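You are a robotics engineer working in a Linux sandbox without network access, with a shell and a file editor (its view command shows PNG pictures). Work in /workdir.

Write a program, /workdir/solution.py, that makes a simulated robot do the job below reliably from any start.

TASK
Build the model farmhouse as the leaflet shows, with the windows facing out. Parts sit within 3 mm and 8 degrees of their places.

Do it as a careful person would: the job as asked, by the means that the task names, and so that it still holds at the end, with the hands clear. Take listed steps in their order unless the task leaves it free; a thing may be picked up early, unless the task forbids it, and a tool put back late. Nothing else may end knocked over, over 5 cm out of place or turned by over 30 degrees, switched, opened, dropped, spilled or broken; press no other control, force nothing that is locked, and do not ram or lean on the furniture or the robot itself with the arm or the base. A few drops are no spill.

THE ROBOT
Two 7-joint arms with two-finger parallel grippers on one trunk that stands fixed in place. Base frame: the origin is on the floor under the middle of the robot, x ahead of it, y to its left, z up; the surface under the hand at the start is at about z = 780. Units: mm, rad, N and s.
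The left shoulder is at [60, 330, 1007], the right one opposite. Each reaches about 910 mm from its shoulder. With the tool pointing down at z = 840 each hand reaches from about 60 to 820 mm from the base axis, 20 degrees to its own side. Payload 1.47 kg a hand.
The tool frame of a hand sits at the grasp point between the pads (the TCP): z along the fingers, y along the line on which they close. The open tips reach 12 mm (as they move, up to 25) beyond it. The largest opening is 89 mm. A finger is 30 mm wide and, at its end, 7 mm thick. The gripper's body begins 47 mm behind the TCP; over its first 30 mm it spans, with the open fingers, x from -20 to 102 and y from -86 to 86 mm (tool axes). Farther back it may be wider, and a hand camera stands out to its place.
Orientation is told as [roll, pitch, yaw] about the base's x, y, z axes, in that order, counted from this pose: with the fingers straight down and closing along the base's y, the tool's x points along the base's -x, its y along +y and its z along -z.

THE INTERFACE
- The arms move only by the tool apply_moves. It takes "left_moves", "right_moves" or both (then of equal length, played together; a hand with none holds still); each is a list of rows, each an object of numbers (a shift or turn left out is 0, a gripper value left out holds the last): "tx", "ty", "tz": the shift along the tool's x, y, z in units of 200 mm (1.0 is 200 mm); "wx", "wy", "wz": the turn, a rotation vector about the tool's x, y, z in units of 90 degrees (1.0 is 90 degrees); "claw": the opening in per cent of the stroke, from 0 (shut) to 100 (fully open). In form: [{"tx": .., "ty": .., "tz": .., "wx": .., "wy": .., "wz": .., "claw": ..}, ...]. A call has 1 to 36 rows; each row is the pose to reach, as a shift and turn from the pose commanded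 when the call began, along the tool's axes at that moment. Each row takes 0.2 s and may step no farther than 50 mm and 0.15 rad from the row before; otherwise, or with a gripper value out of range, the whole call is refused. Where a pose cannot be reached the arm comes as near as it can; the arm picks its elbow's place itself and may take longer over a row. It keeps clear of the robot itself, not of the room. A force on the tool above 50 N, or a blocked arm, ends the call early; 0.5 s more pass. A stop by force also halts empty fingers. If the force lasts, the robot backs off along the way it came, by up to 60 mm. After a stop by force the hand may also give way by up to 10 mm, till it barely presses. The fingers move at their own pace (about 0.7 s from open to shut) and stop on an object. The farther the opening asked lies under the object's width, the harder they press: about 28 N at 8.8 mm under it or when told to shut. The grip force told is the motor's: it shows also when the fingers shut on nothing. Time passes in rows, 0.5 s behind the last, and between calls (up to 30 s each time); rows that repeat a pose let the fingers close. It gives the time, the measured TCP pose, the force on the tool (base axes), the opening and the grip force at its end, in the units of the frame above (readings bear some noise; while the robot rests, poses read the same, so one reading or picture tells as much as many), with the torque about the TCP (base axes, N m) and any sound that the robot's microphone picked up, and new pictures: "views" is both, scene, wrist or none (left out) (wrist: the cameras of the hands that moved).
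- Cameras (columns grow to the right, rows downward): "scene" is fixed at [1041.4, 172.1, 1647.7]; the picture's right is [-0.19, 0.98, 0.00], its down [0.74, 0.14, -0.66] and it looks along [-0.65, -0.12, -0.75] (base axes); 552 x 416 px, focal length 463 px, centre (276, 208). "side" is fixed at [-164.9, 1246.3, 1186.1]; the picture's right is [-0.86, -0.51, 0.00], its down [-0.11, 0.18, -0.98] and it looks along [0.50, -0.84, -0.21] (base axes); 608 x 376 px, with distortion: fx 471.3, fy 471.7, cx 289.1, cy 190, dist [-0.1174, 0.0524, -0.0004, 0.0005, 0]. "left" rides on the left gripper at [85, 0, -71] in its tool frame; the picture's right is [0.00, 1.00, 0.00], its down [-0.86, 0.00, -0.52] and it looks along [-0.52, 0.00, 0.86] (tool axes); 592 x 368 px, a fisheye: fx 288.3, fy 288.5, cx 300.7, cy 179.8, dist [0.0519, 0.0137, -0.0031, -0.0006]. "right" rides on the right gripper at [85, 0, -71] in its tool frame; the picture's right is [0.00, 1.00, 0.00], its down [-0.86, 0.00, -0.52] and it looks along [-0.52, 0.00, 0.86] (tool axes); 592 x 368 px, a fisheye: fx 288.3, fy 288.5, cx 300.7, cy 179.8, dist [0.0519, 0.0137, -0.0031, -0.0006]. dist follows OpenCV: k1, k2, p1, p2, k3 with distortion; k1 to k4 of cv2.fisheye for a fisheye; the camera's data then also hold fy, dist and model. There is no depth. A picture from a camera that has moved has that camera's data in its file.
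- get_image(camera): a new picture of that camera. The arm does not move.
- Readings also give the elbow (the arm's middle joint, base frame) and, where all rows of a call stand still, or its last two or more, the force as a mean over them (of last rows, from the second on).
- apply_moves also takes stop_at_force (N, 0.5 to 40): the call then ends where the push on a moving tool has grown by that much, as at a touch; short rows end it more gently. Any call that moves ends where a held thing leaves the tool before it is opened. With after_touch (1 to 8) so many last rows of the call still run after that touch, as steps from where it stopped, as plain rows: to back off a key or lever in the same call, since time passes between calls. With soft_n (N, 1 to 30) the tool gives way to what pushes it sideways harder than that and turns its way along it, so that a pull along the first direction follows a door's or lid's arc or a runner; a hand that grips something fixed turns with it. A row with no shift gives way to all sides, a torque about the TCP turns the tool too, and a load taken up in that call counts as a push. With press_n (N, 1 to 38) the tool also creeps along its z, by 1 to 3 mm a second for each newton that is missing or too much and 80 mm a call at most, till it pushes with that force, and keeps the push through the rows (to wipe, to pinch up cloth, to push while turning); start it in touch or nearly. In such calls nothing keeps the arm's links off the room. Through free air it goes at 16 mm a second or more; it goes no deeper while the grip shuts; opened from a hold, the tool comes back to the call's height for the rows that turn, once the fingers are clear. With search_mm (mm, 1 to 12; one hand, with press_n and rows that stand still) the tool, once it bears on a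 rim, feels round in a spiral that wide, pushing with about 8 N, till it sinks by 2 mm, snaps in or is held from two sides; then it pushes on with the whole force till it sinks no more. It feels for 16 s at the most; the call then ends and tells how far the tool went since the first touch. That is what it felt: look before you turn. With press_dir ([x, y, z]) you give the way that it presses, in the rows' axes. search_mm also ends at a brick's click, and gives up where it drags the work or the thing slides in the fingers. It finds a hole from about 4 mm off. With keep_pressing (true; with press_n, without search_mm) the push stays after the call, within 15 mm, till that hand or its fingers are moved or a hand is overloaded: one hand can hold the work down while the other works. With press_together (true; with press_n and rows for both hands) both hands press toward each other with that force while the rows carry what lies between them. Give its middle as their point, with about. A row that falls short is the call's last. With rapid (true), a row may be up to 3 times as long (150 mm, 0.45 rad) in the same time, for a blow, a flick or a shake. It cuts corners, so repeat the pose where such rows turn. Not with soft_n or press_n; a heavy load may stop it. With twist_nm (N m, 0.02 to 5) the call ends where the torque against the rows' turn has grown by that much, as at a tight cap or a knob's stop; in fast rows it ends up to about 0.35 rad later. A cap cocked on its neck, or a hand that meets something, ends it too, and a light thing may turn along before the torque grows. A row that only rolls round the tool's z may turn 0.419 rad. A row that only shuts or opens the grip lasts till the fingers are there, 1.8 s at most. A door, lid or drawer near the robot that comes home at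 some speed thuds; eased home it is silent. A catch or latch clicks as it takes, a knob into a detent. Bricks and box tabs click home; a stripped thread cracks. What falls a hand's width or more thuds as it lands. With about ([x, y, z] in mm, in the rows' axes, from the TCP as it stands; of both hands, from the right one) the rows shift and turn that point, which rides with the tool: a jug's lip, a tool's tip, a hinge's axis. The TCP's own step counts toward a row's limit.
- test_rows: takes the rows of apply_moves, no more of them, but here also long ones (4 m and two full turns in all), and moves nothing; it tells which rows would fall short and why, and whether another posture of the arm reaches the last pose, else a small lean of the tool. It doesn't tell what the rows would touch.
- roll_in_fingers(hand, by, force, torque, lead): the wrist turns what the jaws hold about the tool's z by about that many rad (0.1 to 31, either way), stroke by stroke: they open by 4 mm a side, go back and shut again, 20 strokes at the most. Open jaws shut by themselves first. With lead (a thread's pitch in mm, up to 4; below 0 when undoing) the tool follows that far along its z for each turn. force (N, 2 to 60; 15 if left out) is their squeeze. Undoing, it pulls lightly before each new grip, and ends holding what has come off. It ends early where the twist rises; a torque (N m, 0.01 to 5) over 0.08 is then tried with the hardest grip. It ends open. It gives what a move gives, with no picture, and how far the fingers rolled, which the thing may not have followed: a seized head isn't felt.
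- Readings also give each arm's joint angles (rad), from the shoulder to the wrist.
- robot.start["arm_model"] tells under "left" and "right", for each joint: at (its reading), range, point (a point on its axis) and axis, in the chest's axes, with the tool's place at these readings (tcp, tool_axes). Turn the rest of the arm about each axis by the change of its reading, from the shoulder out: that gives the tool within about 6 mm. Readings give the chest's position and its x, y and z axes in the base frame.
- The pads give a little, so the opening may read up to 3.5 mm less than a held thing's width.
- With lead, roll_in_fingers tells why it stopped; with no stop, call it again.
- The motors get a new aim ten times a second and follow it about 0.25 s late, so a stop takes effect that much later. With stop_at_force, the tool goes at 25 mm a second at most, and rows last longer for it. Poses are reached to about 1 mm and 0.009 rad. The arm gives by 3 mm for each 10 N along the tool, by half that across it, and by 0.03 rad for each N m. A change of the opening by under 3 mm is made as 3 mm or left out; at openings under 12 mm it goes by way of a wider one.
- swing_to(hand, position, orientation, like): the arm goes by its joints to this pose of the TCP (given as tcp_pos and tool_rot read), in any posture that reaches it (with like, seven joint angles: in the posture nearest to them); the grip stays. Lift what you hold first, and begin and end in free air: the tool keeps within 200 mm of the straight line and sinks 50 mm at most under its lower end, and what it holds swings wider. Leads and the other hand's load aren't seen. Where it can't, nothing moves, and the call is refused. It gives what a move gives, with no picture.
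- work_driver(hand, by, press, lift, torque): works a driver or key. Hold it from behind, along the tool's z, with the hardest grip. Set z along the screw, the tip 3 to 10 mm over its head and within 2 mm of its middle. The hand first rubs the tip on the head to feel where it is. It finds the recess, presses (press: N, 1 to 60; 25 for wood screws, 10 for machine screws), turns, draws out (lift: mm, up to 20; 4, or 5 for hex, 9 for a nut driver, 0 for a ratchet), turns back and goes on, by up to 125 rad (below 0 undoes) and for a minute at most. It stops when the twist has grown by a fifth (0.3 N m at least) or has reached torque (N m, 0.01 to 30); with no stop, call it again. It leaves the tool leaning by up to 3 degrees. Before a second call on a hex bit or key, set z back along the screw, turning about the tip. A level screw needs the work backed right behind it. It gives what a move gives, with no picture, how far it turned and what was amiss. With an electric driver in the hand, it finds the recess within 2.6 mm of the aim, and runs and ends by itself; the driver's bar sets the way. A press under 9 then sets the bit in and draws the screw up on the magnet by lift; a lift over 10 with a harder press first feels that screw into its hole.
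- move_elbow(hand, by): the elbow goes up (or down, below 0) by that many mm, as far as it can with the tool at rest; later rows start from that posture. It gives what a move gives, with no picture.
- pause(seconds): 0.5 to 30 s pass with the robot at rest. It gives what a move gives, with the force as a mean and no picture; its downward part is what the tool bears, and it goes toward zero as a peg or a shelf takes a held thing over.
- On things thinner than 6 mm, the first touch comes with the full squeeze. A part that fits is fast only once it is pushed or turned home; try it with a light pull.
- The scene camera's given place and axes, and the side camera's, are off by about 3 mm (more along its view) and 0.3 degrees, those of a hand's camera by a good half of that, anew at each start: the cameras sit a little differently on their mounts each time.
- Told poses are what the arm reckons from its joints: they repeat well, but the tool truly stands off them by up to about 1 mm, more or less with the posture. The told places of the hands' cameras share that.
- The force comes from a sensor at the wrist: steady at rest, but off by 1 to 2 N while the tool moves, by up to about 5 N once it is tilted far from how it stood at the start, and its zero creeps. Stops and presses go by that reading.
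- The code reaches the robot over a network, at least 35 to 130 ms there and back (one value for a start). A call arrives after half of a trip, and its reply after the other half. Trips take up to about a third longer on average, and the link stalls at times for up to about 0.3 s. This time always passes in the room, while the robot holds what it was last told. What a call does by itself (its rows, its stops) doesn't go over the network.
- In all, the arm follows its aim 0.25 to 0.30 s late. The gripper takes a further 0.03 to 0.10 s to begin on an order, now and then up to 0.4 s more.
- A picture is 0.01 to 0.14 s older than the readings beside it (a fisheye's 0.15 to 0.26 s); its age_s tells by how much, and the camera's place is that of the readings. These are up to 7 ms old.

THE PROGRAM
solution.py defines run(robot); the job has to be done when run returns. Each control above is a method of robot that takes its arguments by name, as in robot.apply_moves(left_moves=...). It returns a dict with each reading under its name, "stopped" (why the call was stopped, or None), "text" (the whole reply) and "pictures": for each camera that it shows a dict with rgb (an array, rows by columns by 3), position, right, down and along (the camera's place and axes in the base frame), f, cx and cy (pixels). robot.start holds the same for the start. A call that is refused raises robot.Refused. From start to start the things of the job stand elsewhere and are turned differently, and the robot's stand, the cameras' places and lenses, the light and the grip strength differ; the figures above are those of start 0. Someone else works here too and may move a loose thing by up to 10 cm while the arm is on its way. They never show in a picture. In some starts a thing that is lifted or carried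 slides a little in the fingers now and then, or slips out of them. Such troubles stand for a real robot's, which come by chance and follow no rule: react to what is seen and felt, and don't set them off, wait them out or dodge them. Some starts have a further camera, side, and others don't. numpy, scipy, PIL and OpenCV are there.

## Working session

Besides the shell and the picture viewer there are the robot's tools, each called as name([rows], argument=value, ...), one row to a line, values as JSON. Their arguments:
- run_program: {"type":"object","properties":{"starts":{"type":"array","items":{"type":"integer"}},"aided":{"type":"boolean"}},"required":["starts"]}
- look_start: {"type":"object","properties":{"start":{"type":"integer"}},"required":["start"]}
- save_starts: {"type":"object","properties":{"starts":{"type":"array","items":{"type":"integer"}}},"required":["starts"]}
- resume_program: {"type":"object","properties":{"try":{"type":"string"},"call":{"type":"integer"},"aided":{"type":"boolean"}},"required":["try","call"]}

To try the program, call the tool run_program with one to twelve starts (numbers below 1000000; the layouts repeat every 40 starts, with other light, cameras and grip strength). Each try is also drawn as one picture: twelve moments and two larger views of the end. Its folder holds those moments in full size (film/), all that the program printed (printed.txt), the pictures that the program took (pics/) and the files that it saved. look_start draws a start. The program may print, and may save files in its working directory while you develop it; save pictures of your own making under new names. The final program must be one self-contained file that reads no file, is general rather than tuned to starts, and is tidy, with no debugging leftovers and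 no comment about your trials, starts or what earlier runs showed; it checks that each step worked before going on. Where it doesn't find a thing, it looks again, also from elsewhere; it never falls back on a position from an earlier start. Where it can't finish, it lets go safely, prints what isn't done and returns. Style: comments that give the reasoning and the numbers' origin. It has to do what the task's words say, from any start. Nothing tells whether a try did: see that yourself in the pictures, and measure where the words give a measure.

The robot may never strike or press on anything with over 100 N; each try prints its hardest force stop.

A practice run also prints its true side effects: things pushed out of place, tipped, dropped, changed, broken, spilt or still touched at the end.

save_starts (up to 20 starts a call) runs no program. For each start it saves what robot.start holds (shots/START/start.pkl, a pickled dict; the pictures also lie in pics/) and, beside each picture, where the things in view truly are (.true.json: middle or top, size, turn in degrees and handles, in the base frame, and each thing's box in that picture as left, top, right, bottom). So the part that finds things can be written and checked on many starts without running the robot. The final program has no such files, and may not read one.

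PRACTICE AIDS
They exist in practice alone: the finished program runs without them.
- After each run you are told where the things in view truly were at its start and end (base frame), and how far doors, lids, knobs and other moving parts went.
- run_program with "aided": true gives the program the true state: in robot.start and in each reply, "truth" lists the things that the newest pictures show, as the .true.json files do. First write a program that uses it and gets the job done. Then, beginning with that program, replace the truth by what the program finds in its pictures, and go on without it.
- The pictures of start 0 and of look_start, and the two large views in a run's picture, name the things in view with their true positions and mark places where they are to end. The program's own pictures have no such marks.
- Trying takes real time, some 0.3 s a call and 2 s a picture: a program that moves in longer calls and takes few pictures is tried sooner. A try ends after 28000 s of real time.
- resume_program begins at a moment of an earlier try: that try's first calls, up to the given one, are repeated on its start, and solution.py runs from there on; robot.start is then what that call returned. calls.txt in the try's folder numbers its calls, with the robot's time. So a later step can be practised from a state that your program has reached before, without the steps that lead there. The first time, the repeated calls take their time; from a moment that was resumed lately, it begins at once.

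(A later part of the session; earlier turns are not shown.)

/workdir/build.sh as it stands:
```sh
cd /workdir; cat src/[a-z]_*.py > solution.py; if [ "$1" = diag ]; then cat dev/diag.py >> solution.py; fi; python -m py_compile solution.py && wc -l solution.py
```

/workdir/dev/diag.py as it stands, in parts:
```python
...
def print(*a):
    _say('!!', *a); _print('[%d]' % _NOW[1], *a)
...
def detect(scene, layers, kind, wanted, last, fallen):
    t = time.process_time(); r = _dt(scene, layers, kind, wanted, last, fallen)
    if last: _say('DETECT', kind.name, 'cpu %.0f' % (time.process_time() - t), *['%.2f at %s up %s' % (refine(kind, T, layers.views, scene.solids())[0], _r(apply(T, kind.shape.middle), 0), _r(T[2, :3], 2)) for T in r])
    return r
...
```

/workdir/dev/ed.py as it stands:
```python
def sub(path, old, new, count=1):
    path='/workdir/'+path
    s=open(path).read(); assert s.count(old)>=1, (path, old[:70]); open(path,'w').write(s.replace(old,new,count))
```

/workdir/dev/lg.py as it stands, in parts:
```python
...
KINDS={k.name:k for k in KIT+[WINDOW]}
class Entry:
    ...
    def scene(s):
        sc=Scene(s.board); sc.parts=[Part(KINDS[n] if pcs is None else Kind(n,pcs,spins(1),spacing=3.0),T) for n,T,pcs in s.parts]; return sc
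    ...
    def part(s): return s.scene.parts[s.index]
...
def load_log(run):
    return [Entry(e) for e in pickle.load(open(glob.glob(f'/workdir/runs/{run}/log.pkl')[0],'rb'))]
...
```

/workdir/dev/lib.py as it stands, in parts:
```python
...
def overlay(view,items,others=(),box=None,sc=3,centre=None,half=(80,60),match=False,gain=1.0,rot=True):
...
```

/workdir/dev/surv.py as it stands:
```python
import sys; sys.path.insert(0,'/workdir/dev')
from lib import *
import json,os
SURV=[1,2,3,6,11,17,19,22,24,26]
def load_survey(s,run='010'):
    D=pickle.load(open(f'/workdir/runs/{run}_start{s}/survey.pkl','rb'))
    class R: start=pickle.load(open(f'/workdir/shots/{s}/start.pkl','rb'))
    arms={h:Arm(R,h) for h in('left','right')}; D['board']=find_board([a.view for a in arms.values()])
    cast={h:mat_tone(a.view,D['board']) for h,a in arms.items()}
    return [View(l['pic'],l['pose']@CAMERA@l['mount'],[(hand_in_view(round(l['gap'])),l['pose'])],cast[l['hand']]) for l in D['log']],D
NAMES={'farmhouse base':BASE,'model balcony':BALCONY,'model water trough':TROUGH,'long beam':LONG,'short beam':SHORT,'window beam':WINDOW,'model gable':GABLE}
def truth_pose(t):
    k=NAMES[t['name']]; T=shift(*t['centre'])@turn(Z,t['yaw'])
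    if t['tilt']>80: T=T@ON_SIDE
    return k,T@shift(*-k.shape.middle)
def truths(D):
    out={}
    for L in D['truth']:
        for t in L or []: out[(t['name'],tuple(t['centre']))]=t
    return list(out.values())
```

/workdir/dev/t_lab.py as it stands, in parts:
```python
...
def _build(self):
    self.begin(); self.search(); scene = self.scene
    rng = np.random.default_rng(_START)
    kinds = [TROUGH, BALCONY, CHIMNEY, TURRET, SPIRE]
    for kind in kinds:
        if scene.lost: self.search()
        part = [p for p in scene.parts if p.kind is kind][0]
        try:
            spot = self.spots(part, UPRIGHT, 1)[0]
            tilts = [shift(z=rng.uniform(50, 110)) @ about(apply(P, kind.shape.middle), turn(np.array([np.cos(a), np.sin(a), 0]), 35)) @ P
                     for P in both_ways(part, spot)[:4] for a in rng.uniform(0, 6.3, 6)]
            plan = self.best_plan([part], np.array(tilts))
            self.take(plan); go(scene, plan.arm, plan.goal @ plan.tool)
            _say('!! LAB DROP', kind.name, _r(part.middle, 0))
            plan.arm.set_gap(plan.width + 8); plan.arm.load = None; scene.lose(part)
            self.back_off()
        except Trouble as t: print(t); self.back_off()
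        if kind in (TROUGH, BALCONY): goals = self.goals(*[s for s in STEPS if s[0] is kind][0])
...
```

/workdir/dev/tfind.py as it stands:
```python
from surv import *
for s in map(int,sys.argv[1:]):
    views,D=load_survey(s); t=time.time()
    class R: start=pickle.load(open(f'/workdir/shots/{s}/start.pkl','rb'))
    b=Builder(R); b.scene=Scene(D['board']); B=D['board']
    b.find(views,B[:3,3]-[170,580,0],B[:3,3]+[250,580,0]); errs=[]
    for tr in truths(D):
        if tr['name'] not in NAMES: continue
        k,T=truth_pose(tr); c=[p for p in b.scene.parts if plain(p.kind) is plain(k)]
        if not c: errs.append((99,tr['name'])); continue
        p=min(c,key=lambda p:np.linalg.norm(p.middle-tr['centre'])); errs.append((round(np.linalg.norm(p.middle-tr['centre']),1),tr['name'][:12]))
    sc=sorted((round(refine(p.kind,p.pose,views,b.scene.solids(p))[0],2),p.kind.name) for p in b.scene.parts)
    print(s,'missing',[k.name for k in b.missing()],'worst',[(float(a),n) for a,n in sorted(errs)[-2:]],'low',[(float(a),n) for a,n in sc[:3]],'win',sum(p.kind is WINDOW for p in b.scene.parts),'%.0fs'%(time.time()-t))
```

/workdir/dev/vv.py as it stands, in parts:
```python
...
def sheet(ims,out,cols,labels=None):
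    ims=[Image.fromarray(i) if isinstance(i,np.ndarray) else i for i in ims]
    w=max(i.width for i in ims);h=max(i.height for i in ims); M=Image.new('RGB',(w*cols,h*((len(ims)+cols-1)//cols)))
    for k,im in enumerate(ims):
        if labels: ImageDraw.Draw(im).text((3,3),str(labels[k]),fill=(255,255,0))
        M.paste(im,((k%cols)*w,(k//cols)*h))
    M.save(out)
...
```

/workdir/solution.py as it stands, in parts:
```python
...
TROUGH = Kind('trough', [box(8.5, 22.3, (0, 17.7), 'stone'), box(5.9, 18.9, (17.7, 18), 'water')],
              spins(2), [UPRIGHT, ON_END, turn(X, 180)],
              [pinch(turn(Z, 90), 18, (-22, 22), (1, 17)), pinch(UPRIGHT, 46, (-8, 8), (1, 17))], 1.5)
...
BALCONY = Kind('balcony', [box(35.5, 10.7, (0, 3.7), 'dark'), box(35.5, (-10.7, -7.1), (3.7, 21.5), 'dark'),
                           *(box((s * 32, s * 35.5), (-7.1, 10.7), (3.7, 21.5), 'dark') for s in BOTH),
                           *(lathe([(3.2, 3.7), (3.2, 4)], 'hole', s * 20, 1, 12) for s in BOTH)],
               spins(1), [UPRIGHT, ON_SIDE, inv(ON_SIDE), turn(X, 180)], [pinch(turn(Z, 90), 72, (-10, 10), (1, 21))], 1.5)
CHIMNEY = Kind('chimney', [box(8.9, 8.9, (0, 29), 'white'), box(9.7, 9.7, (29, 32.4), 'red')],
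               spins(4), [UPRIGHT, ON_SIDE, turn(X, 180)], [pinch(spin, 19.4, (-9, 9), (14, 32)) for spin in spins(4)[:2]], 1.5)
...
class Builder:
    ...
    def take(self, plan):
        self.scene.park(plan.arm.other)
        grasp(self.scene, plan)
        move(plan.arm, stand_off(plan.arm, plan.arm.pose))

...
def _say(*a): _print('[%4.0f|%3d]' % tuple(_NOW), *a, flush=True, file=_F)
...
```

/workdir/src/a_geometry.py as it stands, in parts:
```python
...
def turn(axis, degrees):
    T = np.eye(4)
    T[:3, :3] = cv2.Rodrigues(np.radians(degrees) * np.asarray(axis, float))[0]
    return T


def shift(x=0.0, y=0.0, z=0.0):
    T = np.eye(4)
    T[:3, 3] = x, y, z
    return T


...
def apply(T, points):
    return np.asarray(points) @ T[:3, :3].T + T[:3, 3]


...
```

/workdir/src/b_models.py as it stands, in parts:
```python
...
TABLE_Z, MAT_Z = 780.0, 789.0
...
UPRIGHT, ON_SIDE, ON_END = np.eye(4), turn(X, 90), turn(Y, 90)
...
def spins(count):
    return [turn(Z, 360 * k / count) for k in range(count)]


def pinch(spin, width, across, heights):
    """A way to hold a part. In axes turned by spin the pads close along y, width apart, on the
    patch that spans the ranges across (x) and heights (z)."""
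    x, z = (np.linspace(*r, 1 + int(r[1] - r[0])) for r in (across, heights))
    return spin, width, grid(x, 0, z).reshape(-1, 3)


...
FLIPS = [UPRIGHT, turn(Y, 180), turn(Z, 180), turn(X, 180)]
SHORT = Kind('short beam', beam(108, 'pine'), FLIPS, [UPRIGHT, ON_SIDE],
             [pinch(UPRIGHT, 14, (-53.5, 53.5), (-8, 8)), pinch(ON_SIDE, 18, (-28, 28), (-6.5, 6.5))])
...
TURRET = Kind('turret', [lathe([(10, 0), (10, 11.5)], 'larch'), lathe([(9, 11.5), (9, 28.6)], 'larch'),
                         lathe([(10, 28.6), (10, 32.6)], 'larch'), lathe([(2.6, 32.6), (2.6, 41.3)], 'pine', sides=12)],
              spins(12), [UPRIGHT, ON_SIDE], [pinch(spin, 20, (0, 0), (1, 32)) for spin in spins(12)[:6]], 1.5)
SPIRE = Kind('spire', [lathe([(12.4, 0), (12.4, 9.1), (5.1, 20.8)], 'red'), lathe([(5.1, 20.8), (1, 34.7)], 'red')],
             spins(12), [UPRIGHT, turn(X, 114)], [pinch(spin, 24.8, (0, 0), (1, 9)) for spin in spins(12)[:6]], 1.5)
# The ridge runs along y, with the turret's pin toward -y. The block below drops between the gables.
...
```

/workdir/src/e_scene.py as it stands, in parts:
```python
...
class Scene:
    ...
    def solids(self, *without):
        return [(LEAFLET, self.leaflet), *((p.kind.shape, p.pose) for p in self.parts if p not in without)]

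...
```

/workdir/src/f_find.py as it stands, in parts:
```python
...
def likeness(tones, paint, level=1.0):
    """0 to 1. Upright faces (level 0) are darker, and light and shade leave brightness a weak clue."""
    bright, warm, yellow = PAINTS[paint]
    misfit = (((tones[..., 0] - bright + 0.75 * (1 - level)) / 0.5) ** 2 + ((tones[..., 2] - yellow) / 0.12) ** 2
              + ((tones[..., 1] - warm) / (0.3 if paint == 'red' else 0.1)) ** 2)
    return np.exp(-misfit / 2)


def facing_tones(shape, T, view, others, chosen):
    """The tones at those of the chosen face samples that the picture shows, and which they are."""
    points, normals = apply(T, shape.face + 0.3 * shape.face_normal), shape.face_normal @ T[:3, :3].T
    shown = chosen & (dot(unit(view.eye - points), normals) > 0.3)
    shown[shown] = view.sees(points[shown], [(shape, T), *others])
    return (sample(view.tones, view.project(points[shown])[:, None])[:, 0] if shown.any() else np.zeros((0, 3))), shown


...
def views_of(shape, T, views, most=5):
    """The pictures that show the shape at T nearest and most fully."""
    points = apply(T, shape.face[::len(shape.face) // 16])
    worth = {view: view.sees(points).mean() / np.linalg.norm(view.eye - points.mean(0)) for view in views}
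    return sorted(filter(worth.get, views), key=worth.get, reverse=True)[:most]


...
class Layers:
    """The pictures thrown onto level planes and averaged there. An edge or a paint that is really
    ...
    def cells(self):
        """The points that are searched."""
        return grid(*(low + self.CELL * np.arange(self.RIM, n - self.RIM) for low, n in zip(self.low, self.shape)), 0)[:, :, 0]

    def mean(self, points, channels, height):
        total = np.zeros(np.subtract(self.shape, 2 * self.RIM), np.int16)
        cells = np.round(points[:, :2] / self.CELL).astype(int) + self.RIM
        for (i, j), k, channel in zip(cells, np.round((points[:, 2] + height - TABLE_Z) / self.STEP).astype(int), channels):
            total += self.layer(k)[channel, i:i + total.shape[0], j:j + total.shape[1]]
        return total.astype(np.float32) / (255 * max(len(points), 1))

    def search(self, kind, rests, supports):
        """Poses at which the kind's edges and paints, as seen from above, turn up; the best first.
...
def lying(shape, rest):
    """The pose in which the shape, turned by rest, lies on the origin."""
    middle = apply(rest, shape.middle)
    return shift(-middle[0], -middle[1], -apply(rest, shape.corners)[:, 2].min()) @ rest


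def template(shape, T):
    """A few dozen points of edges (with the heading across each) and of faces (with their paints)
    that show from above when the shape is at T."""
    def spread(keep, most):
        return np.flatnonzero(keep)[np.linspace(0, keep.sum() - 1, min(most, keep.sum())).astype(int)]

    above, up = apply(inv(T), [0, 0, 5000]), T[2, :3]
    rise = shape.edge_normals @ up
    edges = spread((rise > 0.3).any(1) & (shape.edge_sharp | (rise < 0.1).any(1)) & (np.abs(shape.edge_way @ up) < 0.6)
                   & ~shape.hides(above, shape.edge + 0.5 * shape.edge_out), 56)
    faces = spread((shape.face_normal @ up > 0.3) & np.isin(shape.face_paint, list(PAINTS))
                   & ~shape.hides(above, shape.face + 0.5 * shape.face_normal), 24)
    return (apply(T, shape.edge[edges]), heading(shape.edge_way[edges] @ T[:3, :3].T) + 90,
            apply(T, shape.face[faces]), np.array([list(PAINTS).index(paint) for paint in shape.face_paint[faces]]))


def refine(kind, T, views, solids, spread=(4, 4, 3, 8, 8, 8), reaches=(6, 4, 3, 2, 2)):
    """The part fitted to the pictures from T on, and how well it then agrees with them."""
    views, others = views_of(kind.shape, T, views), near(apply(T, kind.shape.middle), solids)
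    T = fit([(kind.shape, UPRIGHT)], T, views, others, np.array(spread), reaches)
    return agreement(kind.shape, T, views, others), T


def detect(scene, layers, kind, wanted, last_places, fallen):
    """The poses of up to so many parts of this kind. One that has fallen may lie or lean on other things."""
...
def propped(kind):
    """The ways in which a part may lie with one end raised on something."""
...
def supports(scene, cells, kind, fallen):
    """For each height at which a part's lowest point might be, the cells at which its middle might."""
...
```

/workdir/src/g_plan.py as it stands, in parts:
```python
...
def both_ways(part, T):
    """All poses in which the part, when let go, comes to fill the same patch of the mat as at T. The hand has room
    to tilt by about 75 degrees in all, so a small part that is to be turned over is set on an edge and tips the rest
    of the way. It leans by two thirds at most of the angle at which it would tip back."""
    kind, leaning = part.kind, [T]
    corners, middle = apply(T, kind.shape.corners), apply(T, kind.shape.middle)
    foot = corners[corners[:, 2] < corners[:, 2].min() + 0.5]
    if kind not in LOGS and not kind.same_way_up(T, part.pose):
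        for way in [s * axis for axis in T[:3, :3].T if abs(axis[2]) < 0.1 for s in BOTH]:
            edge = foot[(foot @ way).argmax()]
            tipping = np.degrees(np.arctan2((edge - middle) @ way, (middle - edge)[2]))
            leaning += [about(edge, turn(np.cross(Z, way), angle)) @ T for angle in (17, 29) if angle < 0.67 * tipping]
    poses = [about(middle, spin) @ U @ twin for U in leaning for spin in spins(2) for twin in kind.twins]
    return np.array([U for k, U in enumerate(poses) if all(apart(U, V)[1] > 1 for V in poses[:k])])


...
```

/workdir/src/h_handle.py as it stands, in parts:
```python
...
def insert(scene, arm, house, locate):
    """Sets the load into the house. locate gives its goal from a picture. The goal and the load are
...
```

run_program(starts=[3,4,15,16])

```text
start 3: the program crashed; ended at 53 s after 28 calls; force stops 0; side effects: none; picture: runs/021_start3/film.png
truly, at the start (base frame, mm): farmhouse base middle [701.0, -100.0, 817.0], turned -90.0 degrees; model balcony middle [568.0, -219.0, 800.0], turned -156.0 degrees; model water trough middle [788.0, -331.0, 798.0], turned -178.0 degrees; long beam middle [612.0, 335.0, 798.0], turned 0.0 degrees; long beam middle [612.0, 294.0, 798.0], turned 0.0 degrees; short beam middle [612.0, 171.0, 798.0], turned 0.0 degrees; short beam middle [588.0, -54.0, 798.0], turned -109.0 degrees; window beam middle [721.0, 285.0, 798.0], turned -90.0 degrees; window beam middle [721.0, 120.0, 798.0], turned -90.0 degrees; short beam middle [616.0, 58.0, 798.0], turned 47.0 degrees; short beam middle [540.0, -5.0, 798.0], turned -89.0 degrees; long beam middle [612.0, 253.0, 798.0], turned 0.0 degrees; long beam middle [612.0, 212.0, 798.0], turned 0.0 degrees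; short beam middle [783.0, 336.0, 798.0], turned -80.0 degrees; short beam middle [770.0, 120.0, 798.0], turned -90.0 degrees; model gable middle [565.0, -475.0, 809.0], turned -90.0 degrees
truly, at the end (base frame, mm): farmhouse base middle [701.0, -100.0, 817.0], turned -90.0 degrees; model balcony middle [568.0, -219.0, 800.0], turned -156.0 degrees; model water trough middle [788.0, -331.0, 798.0], turned -178.0 degrees; long beam middle [612.0, 335.0, 798.0], turned 0.0 degrees; long beam middle [612.0, 294.0, 798.0], turned 0.0 degrees; short beam middle [612.0, 171.0, 798.0], turned 0.0 degrees; short beam middle [588.0, -54.0, 798.0], turned -109.0 degrees; window beam middle [721.0, 285.0, 798.0], turned -90.0 degrees; window beam middle [721.0, 120.0, 798.0], turned -90.0 degrees; short beam middle [616.0, 58.0, 798.0], turned 47.0 degrees; short beam middle [540.0, -5.0, 798.0], turned -89.0 degrees; long beam middle [612.0, 253.0, 798.0], turned 0.0 degrees; long beam middle [612.0, 212.0, 798.0], turned 0.0 degrees; short beam middle [783.0, 336.0, 798.0], turned -80.0 degrees; short beam middle [770.0, 120.0, 798.0], turned -90.0 degrees; model gable middle [565.0, -475.0, 809.0], turned -90.0 degrees
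Traceback (most recent call last):
  File "solution.py", line 2061, in run
    try: _run(robot)
         ~~~~^^^^^^^
  File "solution.py", line 1937, in run
    builder.build()
    ~~~~~~~~~~~~~^^
  File "solution.py", line 2082, in _build
    self.take(plan); go(scene, plan.arm, plan.goal @ plan.tool)
    ~~~~~~~~~^^^^^^
  File "solution.py", line 1765, in take
    self.scene.park(plan.arm.other)
                    ^^^^^^^^
AttributeError: 'NoneType' object has no attribute 'arm'

start 4: the program ran to its end; ended at 661 s after 354 calls; force stops 0; side effects: none; picture: runs/021_start4/film.png
truly, at the start (base frame, mm): farmhouse base middle [443.0, 9.0, 817.0], turned -90.0 degrees; model balcony middle [291.0, -5.0, 800.0], turned -91.0 degrees; model water trough middle [326.0, 30.0, 798.0], turned -27.0 degrees; long beam middle [360.0, 485.0, 787.0], turned -5.0 degrees; long beam middle [352.0, 403.0, 798.0], turned 0.0 degrees; short beam middle [353.0, 280.0, 798.0], turned 0.0 degrees; short beam middle [353.0, 239.0, 798.0], turned 0.0 degrees; window beam middle [461.0, 394.0, 798.0], turned -90.0 degrees; window beam middle [462.0, 229.0, 798.0], turned -90.0 degrees; short beam middle [353.0, 198.0, 798.0], turned 0.0 degrees; short beam middle [324.0, 141.0, 798.0], turned 4.0 degrees; long beam middle [352.0, 362.0, 798.0], turned 0.0 degrees; long beam middle [352.0, 321.0, 798.0], turned 0.0 degrees; short beam middle [549.0, 426.0, 798.0], turned -161.0 degrees; short beam middle [557.0, 235.0, 796.0], turned -167.0 degrees; model gable middle [441.0, -236.0, 809.0], turned -180.0 degrees
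truly, at the end (base frame, mm): farmhouse base middle [443.0, 9.0, 817.0], turned -90.0 degrees; model balcony middle [330.0, 8.0, 800.0], turned -87.0 degrees; model water trough middle [326.0, -95.0, 798.0], turned 2.0 degrees; long beam middle [360.0, 485.0, 787.0], turned -5.0 degrees; long beam middle [352.0, 403.0, 798.0], turned 0.0 degrees; short beam middle [353.0, 280.0, 798.0], turned 0.0 degrees; short beam middle [353.0, 239.0, 798.0], turned 0.0 degrees; window beam middle [461.0, 394.0, 798.0], turned -90.0 degrees; window beam middle [462.0, 229.0, 798.0], turned -90.0 degrees; short beam middle [353.0, 198.0, 798.0], turned 0.0 degrees; short beam middle [324.0, 141.0, 798.0], turned 4.0 degrees; long beam middle [352.0, 362.0, 798.0], turned 0.0 degrees; long beam middle [352.0, 321.0, 798.0], turned 0.0 degrees; short beam middle [549.0, 426.0, 798.0], turned -161.0 degrees; short beam middle [557.0, 235.0, 796.0], turned -167.0 degrees; model gable middle [441.0, -236.0, 809.0], turned -180.0 degrees
[283] the spire is no longer where it was

start 15: the program ran to its end; ended at 760 s after 399 calls; force stops 0; side effects: none; picture: runs/021_start15/film.png
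truly, at the start (base frame, mm): farmhouse base middle [401.0, 0.0, 817.0], turned -90.0 degrees; model balcony middle [374.0, -222.0, 800.0], turned 164.0 degrees; model water trough middle [273.0, -95.0, 798.0], turned 87.0 degrees; long beam middle [312.0, 435.0, 798.0], turned 0.0 degrees; long beam middle [312.0, 394.0, 798.0], turned 0.0 degrees; short beam middle [312.0, 271.0, 798.0], turned 0.0 degrees; short beam middle [312.0, 230.0, 798.0], turned 0.0 degrees; window beam middle [417.0, 428.0, 798.0], turned -82.0 degrees; window beam middle [421.0, 220.0, 798.0], turned -90.0 degrees; short beam middle [312.0, 189.0, 798.0], turned 0.0 degrees; short beam middle [402.0, 126.0, 798.0], turned 0.0 degrees; long beam middle [312.0, 353.0, 798.0], turned 0.0 degrees; long beam middle [312.0, 312.0, 798.0], turned 0.0 degrees; short beam middle [496.0, 403.0, 798.0], turned 51.0 degrees; short beam middle [465.0, 240.0, 798.0], turned 72.0 degrees; model gable middle [246.0, -240.0, 809.0], turned -87.0 degrees
truly, at the end (base frame, mm): farmhouse base middle [401.0, 0.0, 817.0], turned -90.0 degrees; model balcony middle [399.0, -151.0, 800.0], turned -180.0 degrees; model water trough middle [271.0, -58.0, 798.0], turned -175.0 degrees; long beam middle [312.0, 435.0, 798.0], turned 0.0 degrees; long beam middle [312.0, 394.0, 798.0], turned 0.0 degrees; short beam middle [312.0, 271.0, 798.0], turned 0.0 degrees; short beam middle [312.0, 230.0, 798.0], turned 0.0 degrees; window beam middle [417.0, 428.0, 798.0], turned -82.0 degrees; window beam middle [421.0, 220.0, 798.0], turned -90.0 degrees; short beam middle [312.0, 189.0, 798.0], turned 0.0 degrees; short beam middle [402.0, 126.0, 798.0], turned 0.0 degrees; long beam middle [312.0, 353.0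, 798.0], turned 0.0 degrees; long beam middle [312.0, 312.0, 798.0], turned 0.0 degrees; short beam middle [496.0, 403.0, 798.0], turned 51.0 degrees; short beam middle [465.0, 240.0, 798.0], turned 72.0 degrees; model gable middle [246.0, -240.0, 809.0], turned -87.0 degrees
[324] the spire is no longer where it was

start 16: the program ran to its end; ended at 505 s after 272 calls; force stops 0; side effects: none; picture: runs/021_start16/film.png
truly, at the start (base frame, mm): farmhouse base middle [501.0, 50.0, 817.0], turned -90.0 degrees; model balcony middle [441.0, -185.0, 800.0], turned -25.0 degrees; model water trough middle [488.0, -107.0, 798.0], turned -98.0 degrees; long beam middle [412.0, 485.0, 798.0], turned 0.0 degrees; long beam middle [412.0, 444.0, 798.0], turned 0.0 degrees; short beam middle [439.0, 303.0, 798.0], turned -10.0 degrees; short beam middle [575.0, 390.0, 798.0], turned -16.0 degrees; window beam middle [497.0, 485.0, 798.0], turned -91.0 degrees; window beam middle [521.0, 270.0, 798.0], turned -90.0 degrees; short beam middle [375.0, 214.0, 798.0], turned -24.0 degrees; short beam middle [378.0, 80.0, 798.0], turned 120.0 degrees; long beam middle [412.0, 403.0, 798.0], turned 0.0 degrees; long beam middle [412.0, 362.0, 798.0], turned 0.0 degrees; short beam middle [584.0, 505.0, 798.0], turned 61.0 degrees; short beam middle [570.0, 270.0, 798.0], turned -90.0 degrees; model gable middle [365.0, -325.0, 809.0], turned -90.0 degrees
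truly, at the end (base frame, mm): farmhouse base middle [501.0, 50.0, 817.0], turned -90.0 degrees; model balcony middle [445.0, -100.0, 800.0], turned 4.0 degrees; model water trough middle [374.0, -14.0, 798.0], turned -147.0 degrees; long beam middle [412.0, 485.0, 798.0], turned 0.0 degrees; long beam middle [412.0, 444.0, 798.0], turned 0.0 degrees; short beam middle [439.0, 303.0, 798.0], turned -10.0 degrees; short beam middle [575.0, 390.0, 798.0], turned -16.0 degrees; window beam middle [497.0, 485.0, 798.0], turned -91.0 degrees; window beam middle [521.0, 270.0, 798.0], turned -90.0 degrees; short beam middle [375.0, 214.0, 798.0], turned -24.0 degrees; short beam middle [378.0, 80.0, 798.0], turned 120.0 degrees; long beam middle [412.0, 403.0, 798.0], turned 0.0 degrees; long beam middle [412.0, 362.0, 798.0], turned 0.0 degrees; short beam middle [584.0, 505.0, 798.0], turned 61.0 degrees; short beam middle [570.0, 270.0, 798.0], turned -90.0 degrees; model gable middle [365.0, -325.0, 809.0], turned -90.0 degrees
```

```bash
cd /workdir && for s in 4 15 16; do echo == $s; grep "LAB\|DETECT\|EASE\|HANDOVER\|DRAG\|!!\|GRASP" runs/021_start$s/diag.txt | sed -E 's/ real [0-9]+//; s/ gap [0-9]+//; s/ tip .* ->/ ->/' | cut -c7-120 | awk '/LAB DROP/{p=1} p{print} /LAB OK/{p=0}'; done; rm -f /tmp/a.png; cat > /tmp/t.py <<'E'
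import sys; sys.path.insert(0,'/workdir/dev')
from lg import *
ims=[];labels=[]
for s in sys.argv[2:]:
    for e in load_log(f'{sys.argv[1]}_start{s}'):
        if e.what=='final': ims.append(overlay(e.view,[],[],centre=e.part.middle,half=(70,50),sc=1.6)); labels.append(f'{s} {e.name}')
sheet(ims,'/tmp/a.png',5,labels)
E
python /tmp/t.py 021 4 15 16; cp /tmp/t.py dev/finals.py
```

```text
== 4
 36] !! LAB DROP trough 321 -98 884
 49] DETECT trough cpu 3 0.55 at 326 -95 798 up 0.00 -0.00 1.00
 51] !! LAB OK trough 0 326 -95 798
 59] !! LAB DROP balcony 320 6 908
 73] DETECT balcony cpu 15 0.60 at 330 8 799 up -0.00 0.00 1.00
 75] !! LAB OK balcony 0 329 8 800
 83] !! LAB DROP chimney 426 -143 869
 96] DETECT chimney cpu 3 0.71 at 428 -114 798 up 0.00 1.00 0.00
 96] EASE chimney 428 -114 798 up 0.00 1.00 0.00
 96] HANDOVER? chimney
 98] GRASP left chimney at 428 -114 798 cost 2.4 tilt 15/15 lean 0 -> 507 144 799
112] EASE chimney 515 158 799 up 0.00 1.00 0.00
112] GRASP left chimney at 515 158 799 cost 5.6 tilt 15/58 lean 0 -> 502 -127 792
130] !! LAB OK chimney 2 501 -126 805
138] !! LAB DROP turret 426 -142 905
149] DETECT turret cpu 1
175] DETECT turret cpu 1
204] DETECT turret cpu 1
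204] !! LAB not found turret
204] GRASP left spire at 503 -185 807 cost 3.7 tilt 15/20 lean 0 -> 418 -147 861
212] !! LAB DROP spire 427 -143 876
225] DETECT spire cpu 1 0.38 at 398 -157 814 up 0.15 -0.06 0.99
283] !! the spire is no longer where it was
293] DETECT spire cpu 1 0.34 at 397 -158 814 up 0.22 -0.12 0.97
319] DETECT roof cpu 3 0.65 at 538 -367 816 up -0.06 0.00 1.00
352] !! LAB OK spire 1 397 -158 814
== 15
 36] !! LAB DROP trough 279 -74 868
 52] DETECT trough cpu 3 0.50 at 271 -58 798 up 0.00 0.00 1.00
 56] !! LAB OK trough 0 271 -58 798
 64] !! LAB DROP balcony 399 -150 887
 75] DETECT balcony cpu 17 0.51 at 396 -122 799 up 0.00 1.00 0.00
 75] EASE balcony 396 -122 799 up 0.00 1.00 0.00
 75] GRASP right balcony at 396 -122 799 cost 6.2 tilt 15/46 lean 0 -> 399 -148 795
 91] !! LAB OK balcony 1 398 -151 801
 99] !! LAB DROP chimney 278 60 915
113] DETECT chimney cpu 3 0.74 at 295 60 798 up 0.00 1.00 0.00
113] EASE chimney 295 60 798 up 0.00 1.00 0.00
113] GRASP left chimney at 295 60 798 cost 5.8 tilt 15/58 lean 0 -> 474 -150 792
131] !! LAB OK chimney 1 474 -149 805
139] !! LAB DROP turret 278 16 916
185] DETECT turret cpu 1
213] DETECT turret cpu 1
241] DETECT turret cpu 2
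241] !! LAB not found turret
241] GRASP left spire at 465 -204 806 cost 3.8 tilt 15/21 lean 0 -> 269 13 852
249] !! LAB DROP spire 277 16 864
265] DETECT spire cpu 1 0.33 at 263 46 812 up -0.00 0.00 1.00
324] !! the spire is no longer where it was
338] DETECT spire cpu 1 0.41 at 261 47 813 up 0.14 -0.18 0.97
397] !! LAB OK spire 1 261 48 813
== 16
 36] !! LAB DROP trough 379 -10 896
 52] DETECT trough cpu 3 0.59 at 374 -14 797 up -0.00 0.00 1.00
 56] !! LAB OK trough 0 374 -15 797
 64] !! LAB DROP balcony 454 -100 855
 76] DETECT balcony cpu 17 0.55 at 445 -100 800 up 0.00 -0.00 1.00
 78] !! LAB OK balcony 0 445 -100 799
 86] !! LAB DROP chimney 529 -100 904
 97] DETECT chimney cpu 3 0.74 at 528 -116 798 up 0.00 1.00 0.00
 97] EASE chimney 528 -116 798 up 0.00 1.00 0.00
 97] GRASP right chimney at 528 -116 798 cost 5.6 tilt 45/28 lean 0 -> 529 -100 792
113] !! LAB OK chimney 1 529 -99 804
121] !! LAB DROP turret 469 200 886
134] DETECT turret cpu 1
162] DETECT turret cpu 1
190] DETECT turret cpu 1
190] !! LAB not found turret
193] GRASP right spire at 431 -378 807 cost 4.3 tilt 15/20 lean 0 -> 453 -150 852
201] !! LAB DROP spire 454 -160 866
212] DETECT spire cpu 1 0.69 at 457 -141 807 up 0.00 0.00 1.00
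270] !! LAB OK spire 0 456 -142 807
```

View /tmp/a.png

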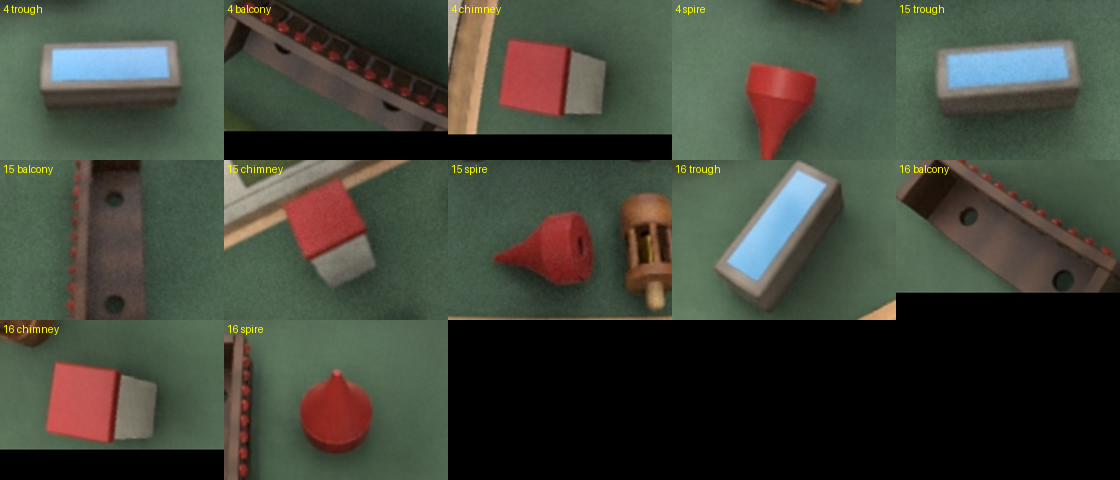

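```bash
cd /workdir && rm -f /tmp/a.png; cat > /tmp/t.py <<'E'
import sys; sys.path.insert(0,'/workdir/dev')
from lg import *
ims=[];labels=[]
L=load_log('021_start15'); E=[e for e in L if e.what=='find' and e.call==265]; views=[e.view for e in E]; sc=E[0].scene
fin=[e for e in L if e.what=='final'][-1].view
best=[]
for ang in (90,114):
  for yaw in range(0,360,20):
    T=shift(262,46,MAT_Z)@turn(Z,yaw)@lying(SPIRE.shape,turn(X,ang))
    s,U=refine(SPIRE,T,views,[]); best.append((s,ang,yaw,U))
best.sort(key=lambda b:-b[0])
for s,a,y,U in best[:4]: print('spire %.2f'%s,a,y,U[2,:3].round(2),apply(U,SPIRE.shape.corners)[:,2].min().round(1))
S=best[0][3]
best=[]
for x in range(240,300,10):
 for y in range(-20,40,10):
  for yaw in range(0,360,45):
    T=shift(x,y,MAT_Z)@turn(Z,yaw)@lying(TURRET.shape,turn(X,90))
    if y in(0,10,20) : s,U=refine(TURRET,T,views[:3],[]); best.append((s,x,y,yaw,U))
best.sort(key=lambda b:-b[0])
for b in best[:4]: print('turret %.2f'%b[0],b[1:4],apply(b[4],TURRET.shape.middle).round(),b[4][2,:3].round(2))
U=best[0][4]
for v in [fin,*views[:3]]:
    c=(apply(U,TURRET.shape.middle)+apply(S,SPIRE.shape.middle))/2
    ims.append(overlay(v,[],[],centre=c,half=(55,55),sc=3)); labels.append('')
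for v in [fin,*views[:3]]:
    ims.append(overlay(v,[(SPIRE.shape,S),(TURRET.shape,U)],[],centre=c,half=(55,55),sc=3)); labels.append('')
sheet(ims,'/tmp/a.png',4,labels)
pickle.dump((S,U),open('/tmp/su.pkl','wb'))
for v in views:
    t,sh=facing_tones(TURRET.shape,U,v,[],True); print(np.median(t,0).round(2),np.percentile(t[:,1],[20,80]).round(2),likeness(t,'larch',0.8).mean().round(2))
E
python /tmp/t.py
```

```text
spire 0.13 90 300 [-0.02  0.99  0.1 ] 787.3
spire 0.13 90 280 [-0.02  1.   -0.03] 788.7
spire 0.13 114 180 [ 0.02  0.92 -0.38] 789.9
spire 0.12 114 300 [-0.01  0.96 -0.29] 787.7
turret 0.24 (260, 10, 270) [261.  11. 799.] [-0.07  0.99  0.07]
turret 0.21 (270, 10, 90) [270.  12. 798.] [-0.02  1.    0.04]
turret 0.15 (270, 10, 270) [268.  11. 799.] [-0.01  1.   -0.03]
turret 0.15 (260, 10, 90) [260.  10. 799.] [0.04 0.99 0.11]
[-0.16  0.57  0.21] [0.44 0.62] 0.51
[-0.11  0.57  0.17] [0.36 0.62] 0.44
[-0.27  0.56  0.19] [0.33 0.62] 0.42
[-0.22  0.58  0.19] [0.4  0.65] 0.44
[-0.44  0.59  0.19] [0.44 0.64] 0.41
```

View /tmp/a.png

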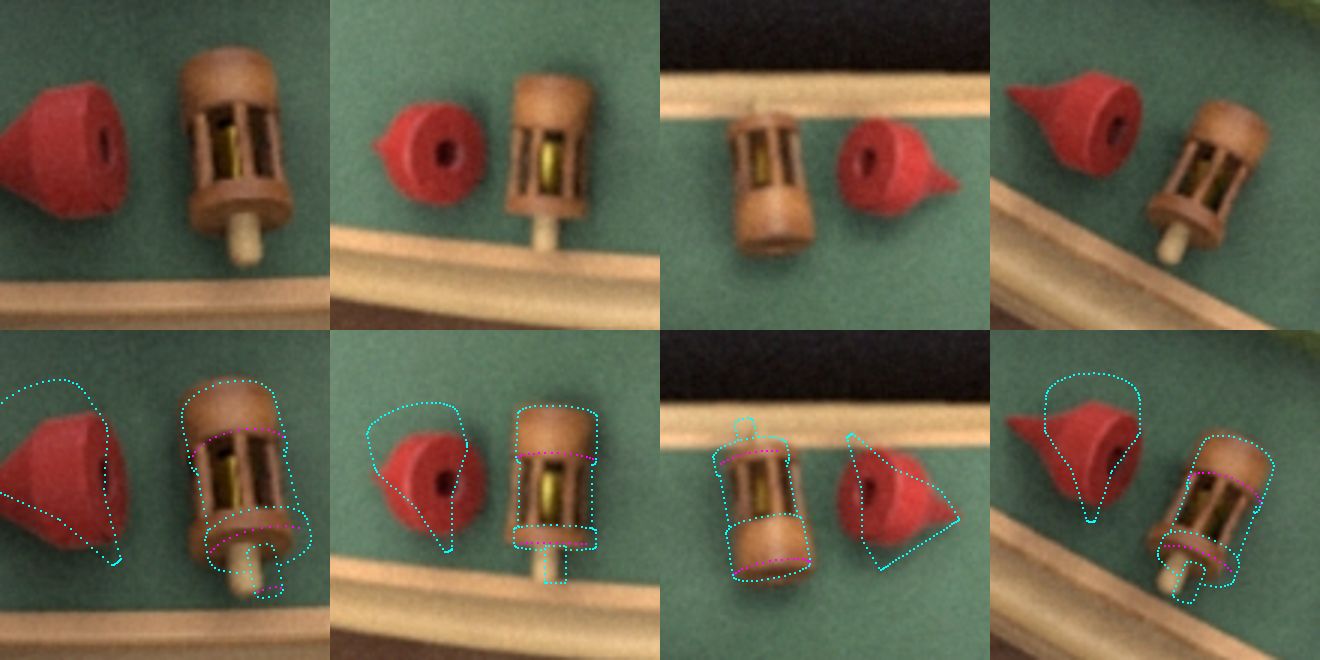

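```bash
cd /workdir && python - <<'E'
import sys; sys.path.insert(0,'dev')
from ed import sub
sub('src/b_models.py', "[UPRIGHT, turn(X, 114)]", "[UPRIGHT, ON_SIDE]")
sub('src/f_find.py', "edges = spread((rise > 0.3).any(1) & (shape.edge_sharp | (rise < 0.1).any(1)) &", "edges = spread(((rise > 0.3).any(1) & shape.edge_sharp | (rise > 0.05).any(1) & (rise < 0.05).any(1)) &")
E
cat > dev/tdet.py <<'E'
import sys; sys.path.insert(0,'/workdir/dev')
from lg import *
# tdet.py run:call:kind ...
ims=[];labels=[]
for a in sys.argv[1:]:
    run,call,name=a.split(':'); L=load_log(run); E=[e for e in L if e.what=='find' and e.call==int(call)]; views=[e.view for e in E]; sc=E[0].scene
    kind=KINDS[name.replace('_',' ')]; last=[T for n,T,_ in E[0].lost if n==kind.name][0]; c=apply(last,kind.shape.middle)
    lay=Layers(views,c-150,c+150); t=time.process_time()
    cand=lay.search(kind,[*kind.rests,*propped(kind)],supports(sc,lay.cells(),kind,True))
    print(a,' '.join('%.3f@%s:%.1f>%.2f'%(s,apply(T,kind.shape.middle).round().astype(int),T[2,2],refine(kind,T,views,sc.solids())[0]) for s,T in cand[:4]))
    r=detect(sc,lay,kind,1,[last],True)
    for T in r:
        s=refine(kind,T,views,sc.solids())[0]; print('    ->','%.2f'%s,apply(T,kind.shape.middle).round(),T[2,:3].round(2),'cpu %.0f'%(time.process_time()-t))
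        for v in views_of(kind.shape,T,views,2):
            h=int(max(40,kind.shape.radius*1.5)); ims.append(overlay(v,[(kind.shape,T)],sc.solids(),centre=apply(T,kind.shape.middle),half=(h,h),sc=110/h)); labels.append(a[4:])
if ims: sheet(ims,'/tmp/a.png',6,labels)
E
rm -f /tmp/a.png; python dev/tdet.py 021_start4:149:turret 021_start15:185:turret 021_start16:134:turret 021_start4:225:spire 021_start15:265:spire 021_start16:212:spire
```

```text
021_start4:149:turret 0.102@[ 416 -156  799]:0.0>0.49 0.055@[ 420 -148  799]:0.0>0.27 0.035@[ 374 -266  799]:0.0>0.15 0.029@[ 390 -234  799]:0.0>0.15
    -> 0.49 [ 416. -156.  799.] [-0.  1.  0.] cpu 2
021_start15:185:turret 0.071@[262  14 799]:0.0>0.44 0.065@[274  12 799]:0.0>0.19 0.035@[248  12 799]:0.0>0.13 0.018@[382  46 835]:0.0>0.08
    -> 0.45 [262.  13. 799.] [-0.5   0.87 -0.  ] cpu 2
021_start16:134:turret 0.082@[459 184 799]:0.0>0.50 0.064@[461 196 799]:0.0>0.20 0.047@[521 314 799]:0.0>0.23 0.045@[521 218 799]:0.0>0.16
    -> 0.50 [460. 185. 799.] [ 0.  1. -0.] cpu 2
021_start4:225:spire 0.086@[ 399 -157  806]:1.0>0.34 0.080@[ 501 -127  829]:1.0>0.14 0.072@[ 389 -151  801]:0.0>0.33 0.067@[ 503 -127  824]:1.0>0.15
    -> 0.74 [ 389. -154.  798.] [-0.01  0.93 -0.38] cpu 3
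021_start15:265:spire 0.081@[263  46 806]:1.0>0.31 0.067@[265  58 801]:0.0>0.57 0.044@[255  46 801]:0.0>0.23 0.043@[271  42 801]:0.0>0.21
    -> 0.63 [264.  55. 797.] [ 0.06  0.93 -0.36] cpu 2
021_start16:212:spire 0.154@[ 456 -140  806]:1.0>0.70 0.059@[528 -98 829]:1.0>0.08 0.055@[530 -98 824]:1.0>0.12 0.053@[ 530 -108  815]:0.0>0.15
    -> 0.69 [ 457. -141.  807.] [0. 0. 1.] cpu 2
```

```bash
cd /workdir && python - <<'E'
import sys; sys.path.insert(0,'dev')
from ed import sub
sub('src/b_models.py', "spins(12), [UPRIGHT, ON_SIDE], [pinch(spin, 24.8", "spins(12), [UPRIGHT, turn(X, 113)], [pinch(spin, 24.8")
E
rm -f /tmp/a.png; python dev/tdet.py 021_start4:149:turret 021_start15:185:turret 021_start16:134:turret 021_start4:225:spire 021_start15:265:spire 021_start16:212:spire; python dev/tfind.py 1 2 3 6 11 17 19 22 24 26 2>&1 | tail -12 | cut -c1-200
```

```text
021_start4:149:turret 0.102@[ 416 -156  799]:0.0>0.49 0.055@[ 420 -148  799]:0.0>0.27 0.035@[ 374 -266  799]:0.0>0.15 0.029@[ 390 -234  799]:0.0>0.15
    -> 0.49 [ 416. -156.  799.] [-0.  1.  0.] cpu 2
021_start15:185:turret 0.071@[262  14 799]:0.0>0.44 0.065@[274  12 799]:0.0>0.19 0.035@[248  12 799]:0.0>0.13 0.018@[382  46 835]:0.0>0.08
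    -> 0.45 [262.  13. 799.] [-0.5   0.87 -0.  ] cpu 2
021_start16:134:turret 0.082@[459 184 799]:0.0>0.50 0.064@[461 196 799]:0.0>0.20 0.047@[521 314 799]:0.0>0.23 0.045@[521 218 799]:0.0>0.16
    -> 0.50 [460. 185. 799.] [ 0.  1. -0.] cpu 2
021_start4:225:spire 0.140@[ 391 -155  797]:-0.4>0.74 0.086@[ 399 -157  806]:1.0>0.34 0.080@[ 501 -127  829]:1.0>0.14 0.067@[ 503 -127  824]:1.0>0.15
    -> 0.74 [ 389. -154.  798.] [-0.    0.92 -0.39] cpu 3
021_start15:265:spire 0.136@[263  54 797]:-0.4>0.63 0.081@[263  46 806]:1.0>0.31 0.039@[269  44 797]:-0.4>0.16 0.033@[255  42 797]:-0.4>0.22
    -> 0.63 [264.  55. 796.] [-0.    0.92 -0.39] cpu 3
021_start16:212:spire 0.154@[ 456 -140  806]:1.0>0.70 0.059@[528 -98 829]:1.0>0.08 0.055@[530 -98 824]:1.0>0.12 0.033@[ 526 -100  833]:1.0>0.08
    -> 0.69 [ 457. -141.  807.] [0. 0. 1.] cpu 2
1 missing [] worst [(2.1, 'model water '), (2.2, 'model gable')] low [(0.39, 'turret'), (0.41, 'trough'), (0.42, 'balcony')] win 2 34s
2 missing [] worst [(2.0, 'short beam'), (2.1, 'short beam')] low [(0.42, 'window beam'), (0.43, 'long beam'), (0.45, 'balcony')] win 1 32s
3 missing [] worst [(1.4, 'short beam'), (1.6, 'short beam')] low [(0.39, 'window beam'), (0.4, 'trough'), (0.41, 'short beam')] win 2 42s
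6 missing [] worst [(1.3, 'window beam'), (1.5, 'model balcon')] low [(0.43, 'short beam'), (0.43, 'turret'), (0.43, 'window beam')] win 2 40s
11 missing [] worst [(0.8, 'model gable'), (1.6, 'short beam')] low [(0.39, 'turret'), (0.46, 'window beam'), (0.49, 'window beam')] win 2 26s
17 missing [] worst [(1.6, 'model gable'), (1.7, 'model balcon')] low [(0.38, 'turret'), (0.39, 'balcony'), (0.4, 'long beam')] win 2 33s
19 missing [] worst [(1.6, 'short beam'), (1.6, 'window beam')] low [(0.45, 'turret'), (0.47, 'trough'), (0.52, 'window beam')] win 1 27s
22 missing [] worst [(0.8, 'model gable'), (0.8, 'window beam')] low [(0.42, 'long beam'), (0.46, 'window beam'), (0.48, 'short beam')] win 2 34s
24 missing [] worst [(2.4, 'short beam'), (2.6, 'window beam')] low [(0.37, 'short beam'), (0.42, 'long beam'), (0.42, 'turret')] win 1 38s
26 missing [] worst [(0.9, 'short beam'), (0.9, 'window beam')] low [(0.38, 'turret'), (0.47, 'window beam'), (0.49, 'window beam')] win 2 31s
```

View /tmp/a.png

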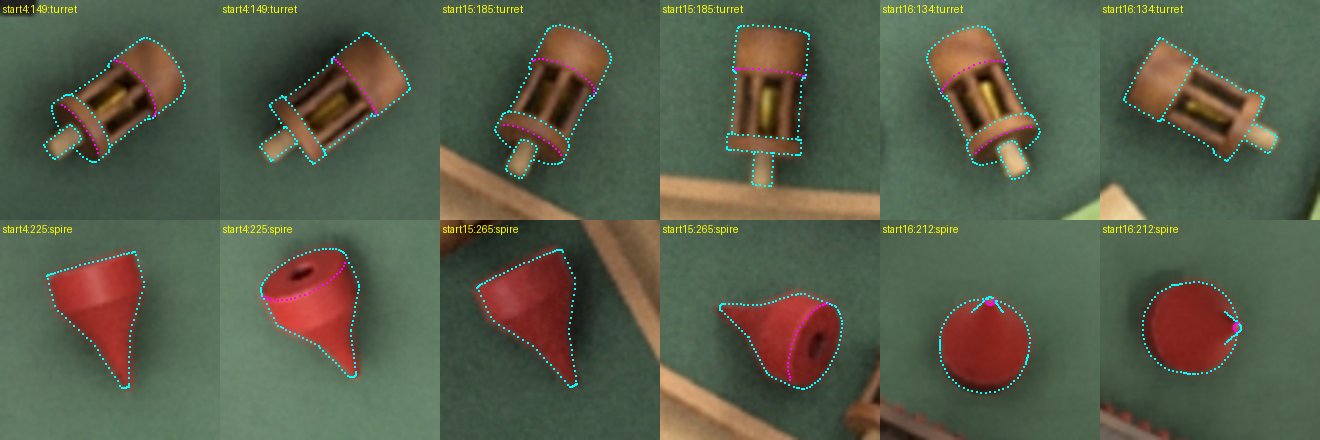

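```bash
cd /workdir && python - <<'E'
import sys; sys.path.insert(0,'dev')
from ed import sub
sub('src/g_plan.py', "    corners, middle = apply(T, kind.shape.corners), apply(T, kind.shape.middle)\n    foot", "    corners, middle, weight = (apply(T, points) for points in (kind.shape.corners, kind.shape.middle, kind.shape.face.mean(0)))\n    foot")
sub('src/g_plan.py', "np.arctan2((edge - middle) @ way, (middle - edge)[2])", "np.arctan2((edge - weight) @ way, (weight - edge)[2])")
sub('src/g_plan.py', "for angle in (17, 29) if", "for angle in (17, 26, 34) if")
sub('dev/t_lab.py', "kinds = [TROUGH, BALCONY, CHIMNEY, TURRET, SPIRE]", "kinds = [TURRET, SPIRE, TROUGH, BALCONY, SPIRE, TROUGH, BALCONY]")
sub('dev/t_lab.py', "0]), 35)) @ P", "0]), 60)) @ P")
sub('dev/t_lab.py', "            self.take(plan)", "            if not plan: _say('!! LAB no plan', kind.name); continue\n            self.take(plan)")
sub('dev/t_lab.py', "        part = [p for p in scene.parts if p.kind is kind][0]\n", "        if not [p for p in scene.parts if p.kind is kind]: continue\n        part = [p for p in scene.parts if p.kind is kind][0]\n")
E
bash build.sh diag && cat dev/t_lab.py >> solution.py
cat > dev/labsum.sh <<'E'
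r=$1; shift
for s in $@; do echo == $s; grep "LAB\|DETECT\|HANDOVER\|DRAG\|!!\|GRASP\|CRASH" runs/${r}_start$s/diag.txt | sed -E 's/ real [0-9]+//; s/ gap [0-9]+//; s/ tip .* ->/ ->/; s/ lean 0//; s/ cpu [0-9]+//; s/-?0\.00/0/g; s/1\.00/1/g' | cut -c7-120 | awk '/LAB DROP/{p=1;next} p||/no plan/{print} /LAB OK/{p=0}'; done; rm -f /tmp/a.png; python dev/finals.py $r $@
E
```

```text
2067 solution.py
```

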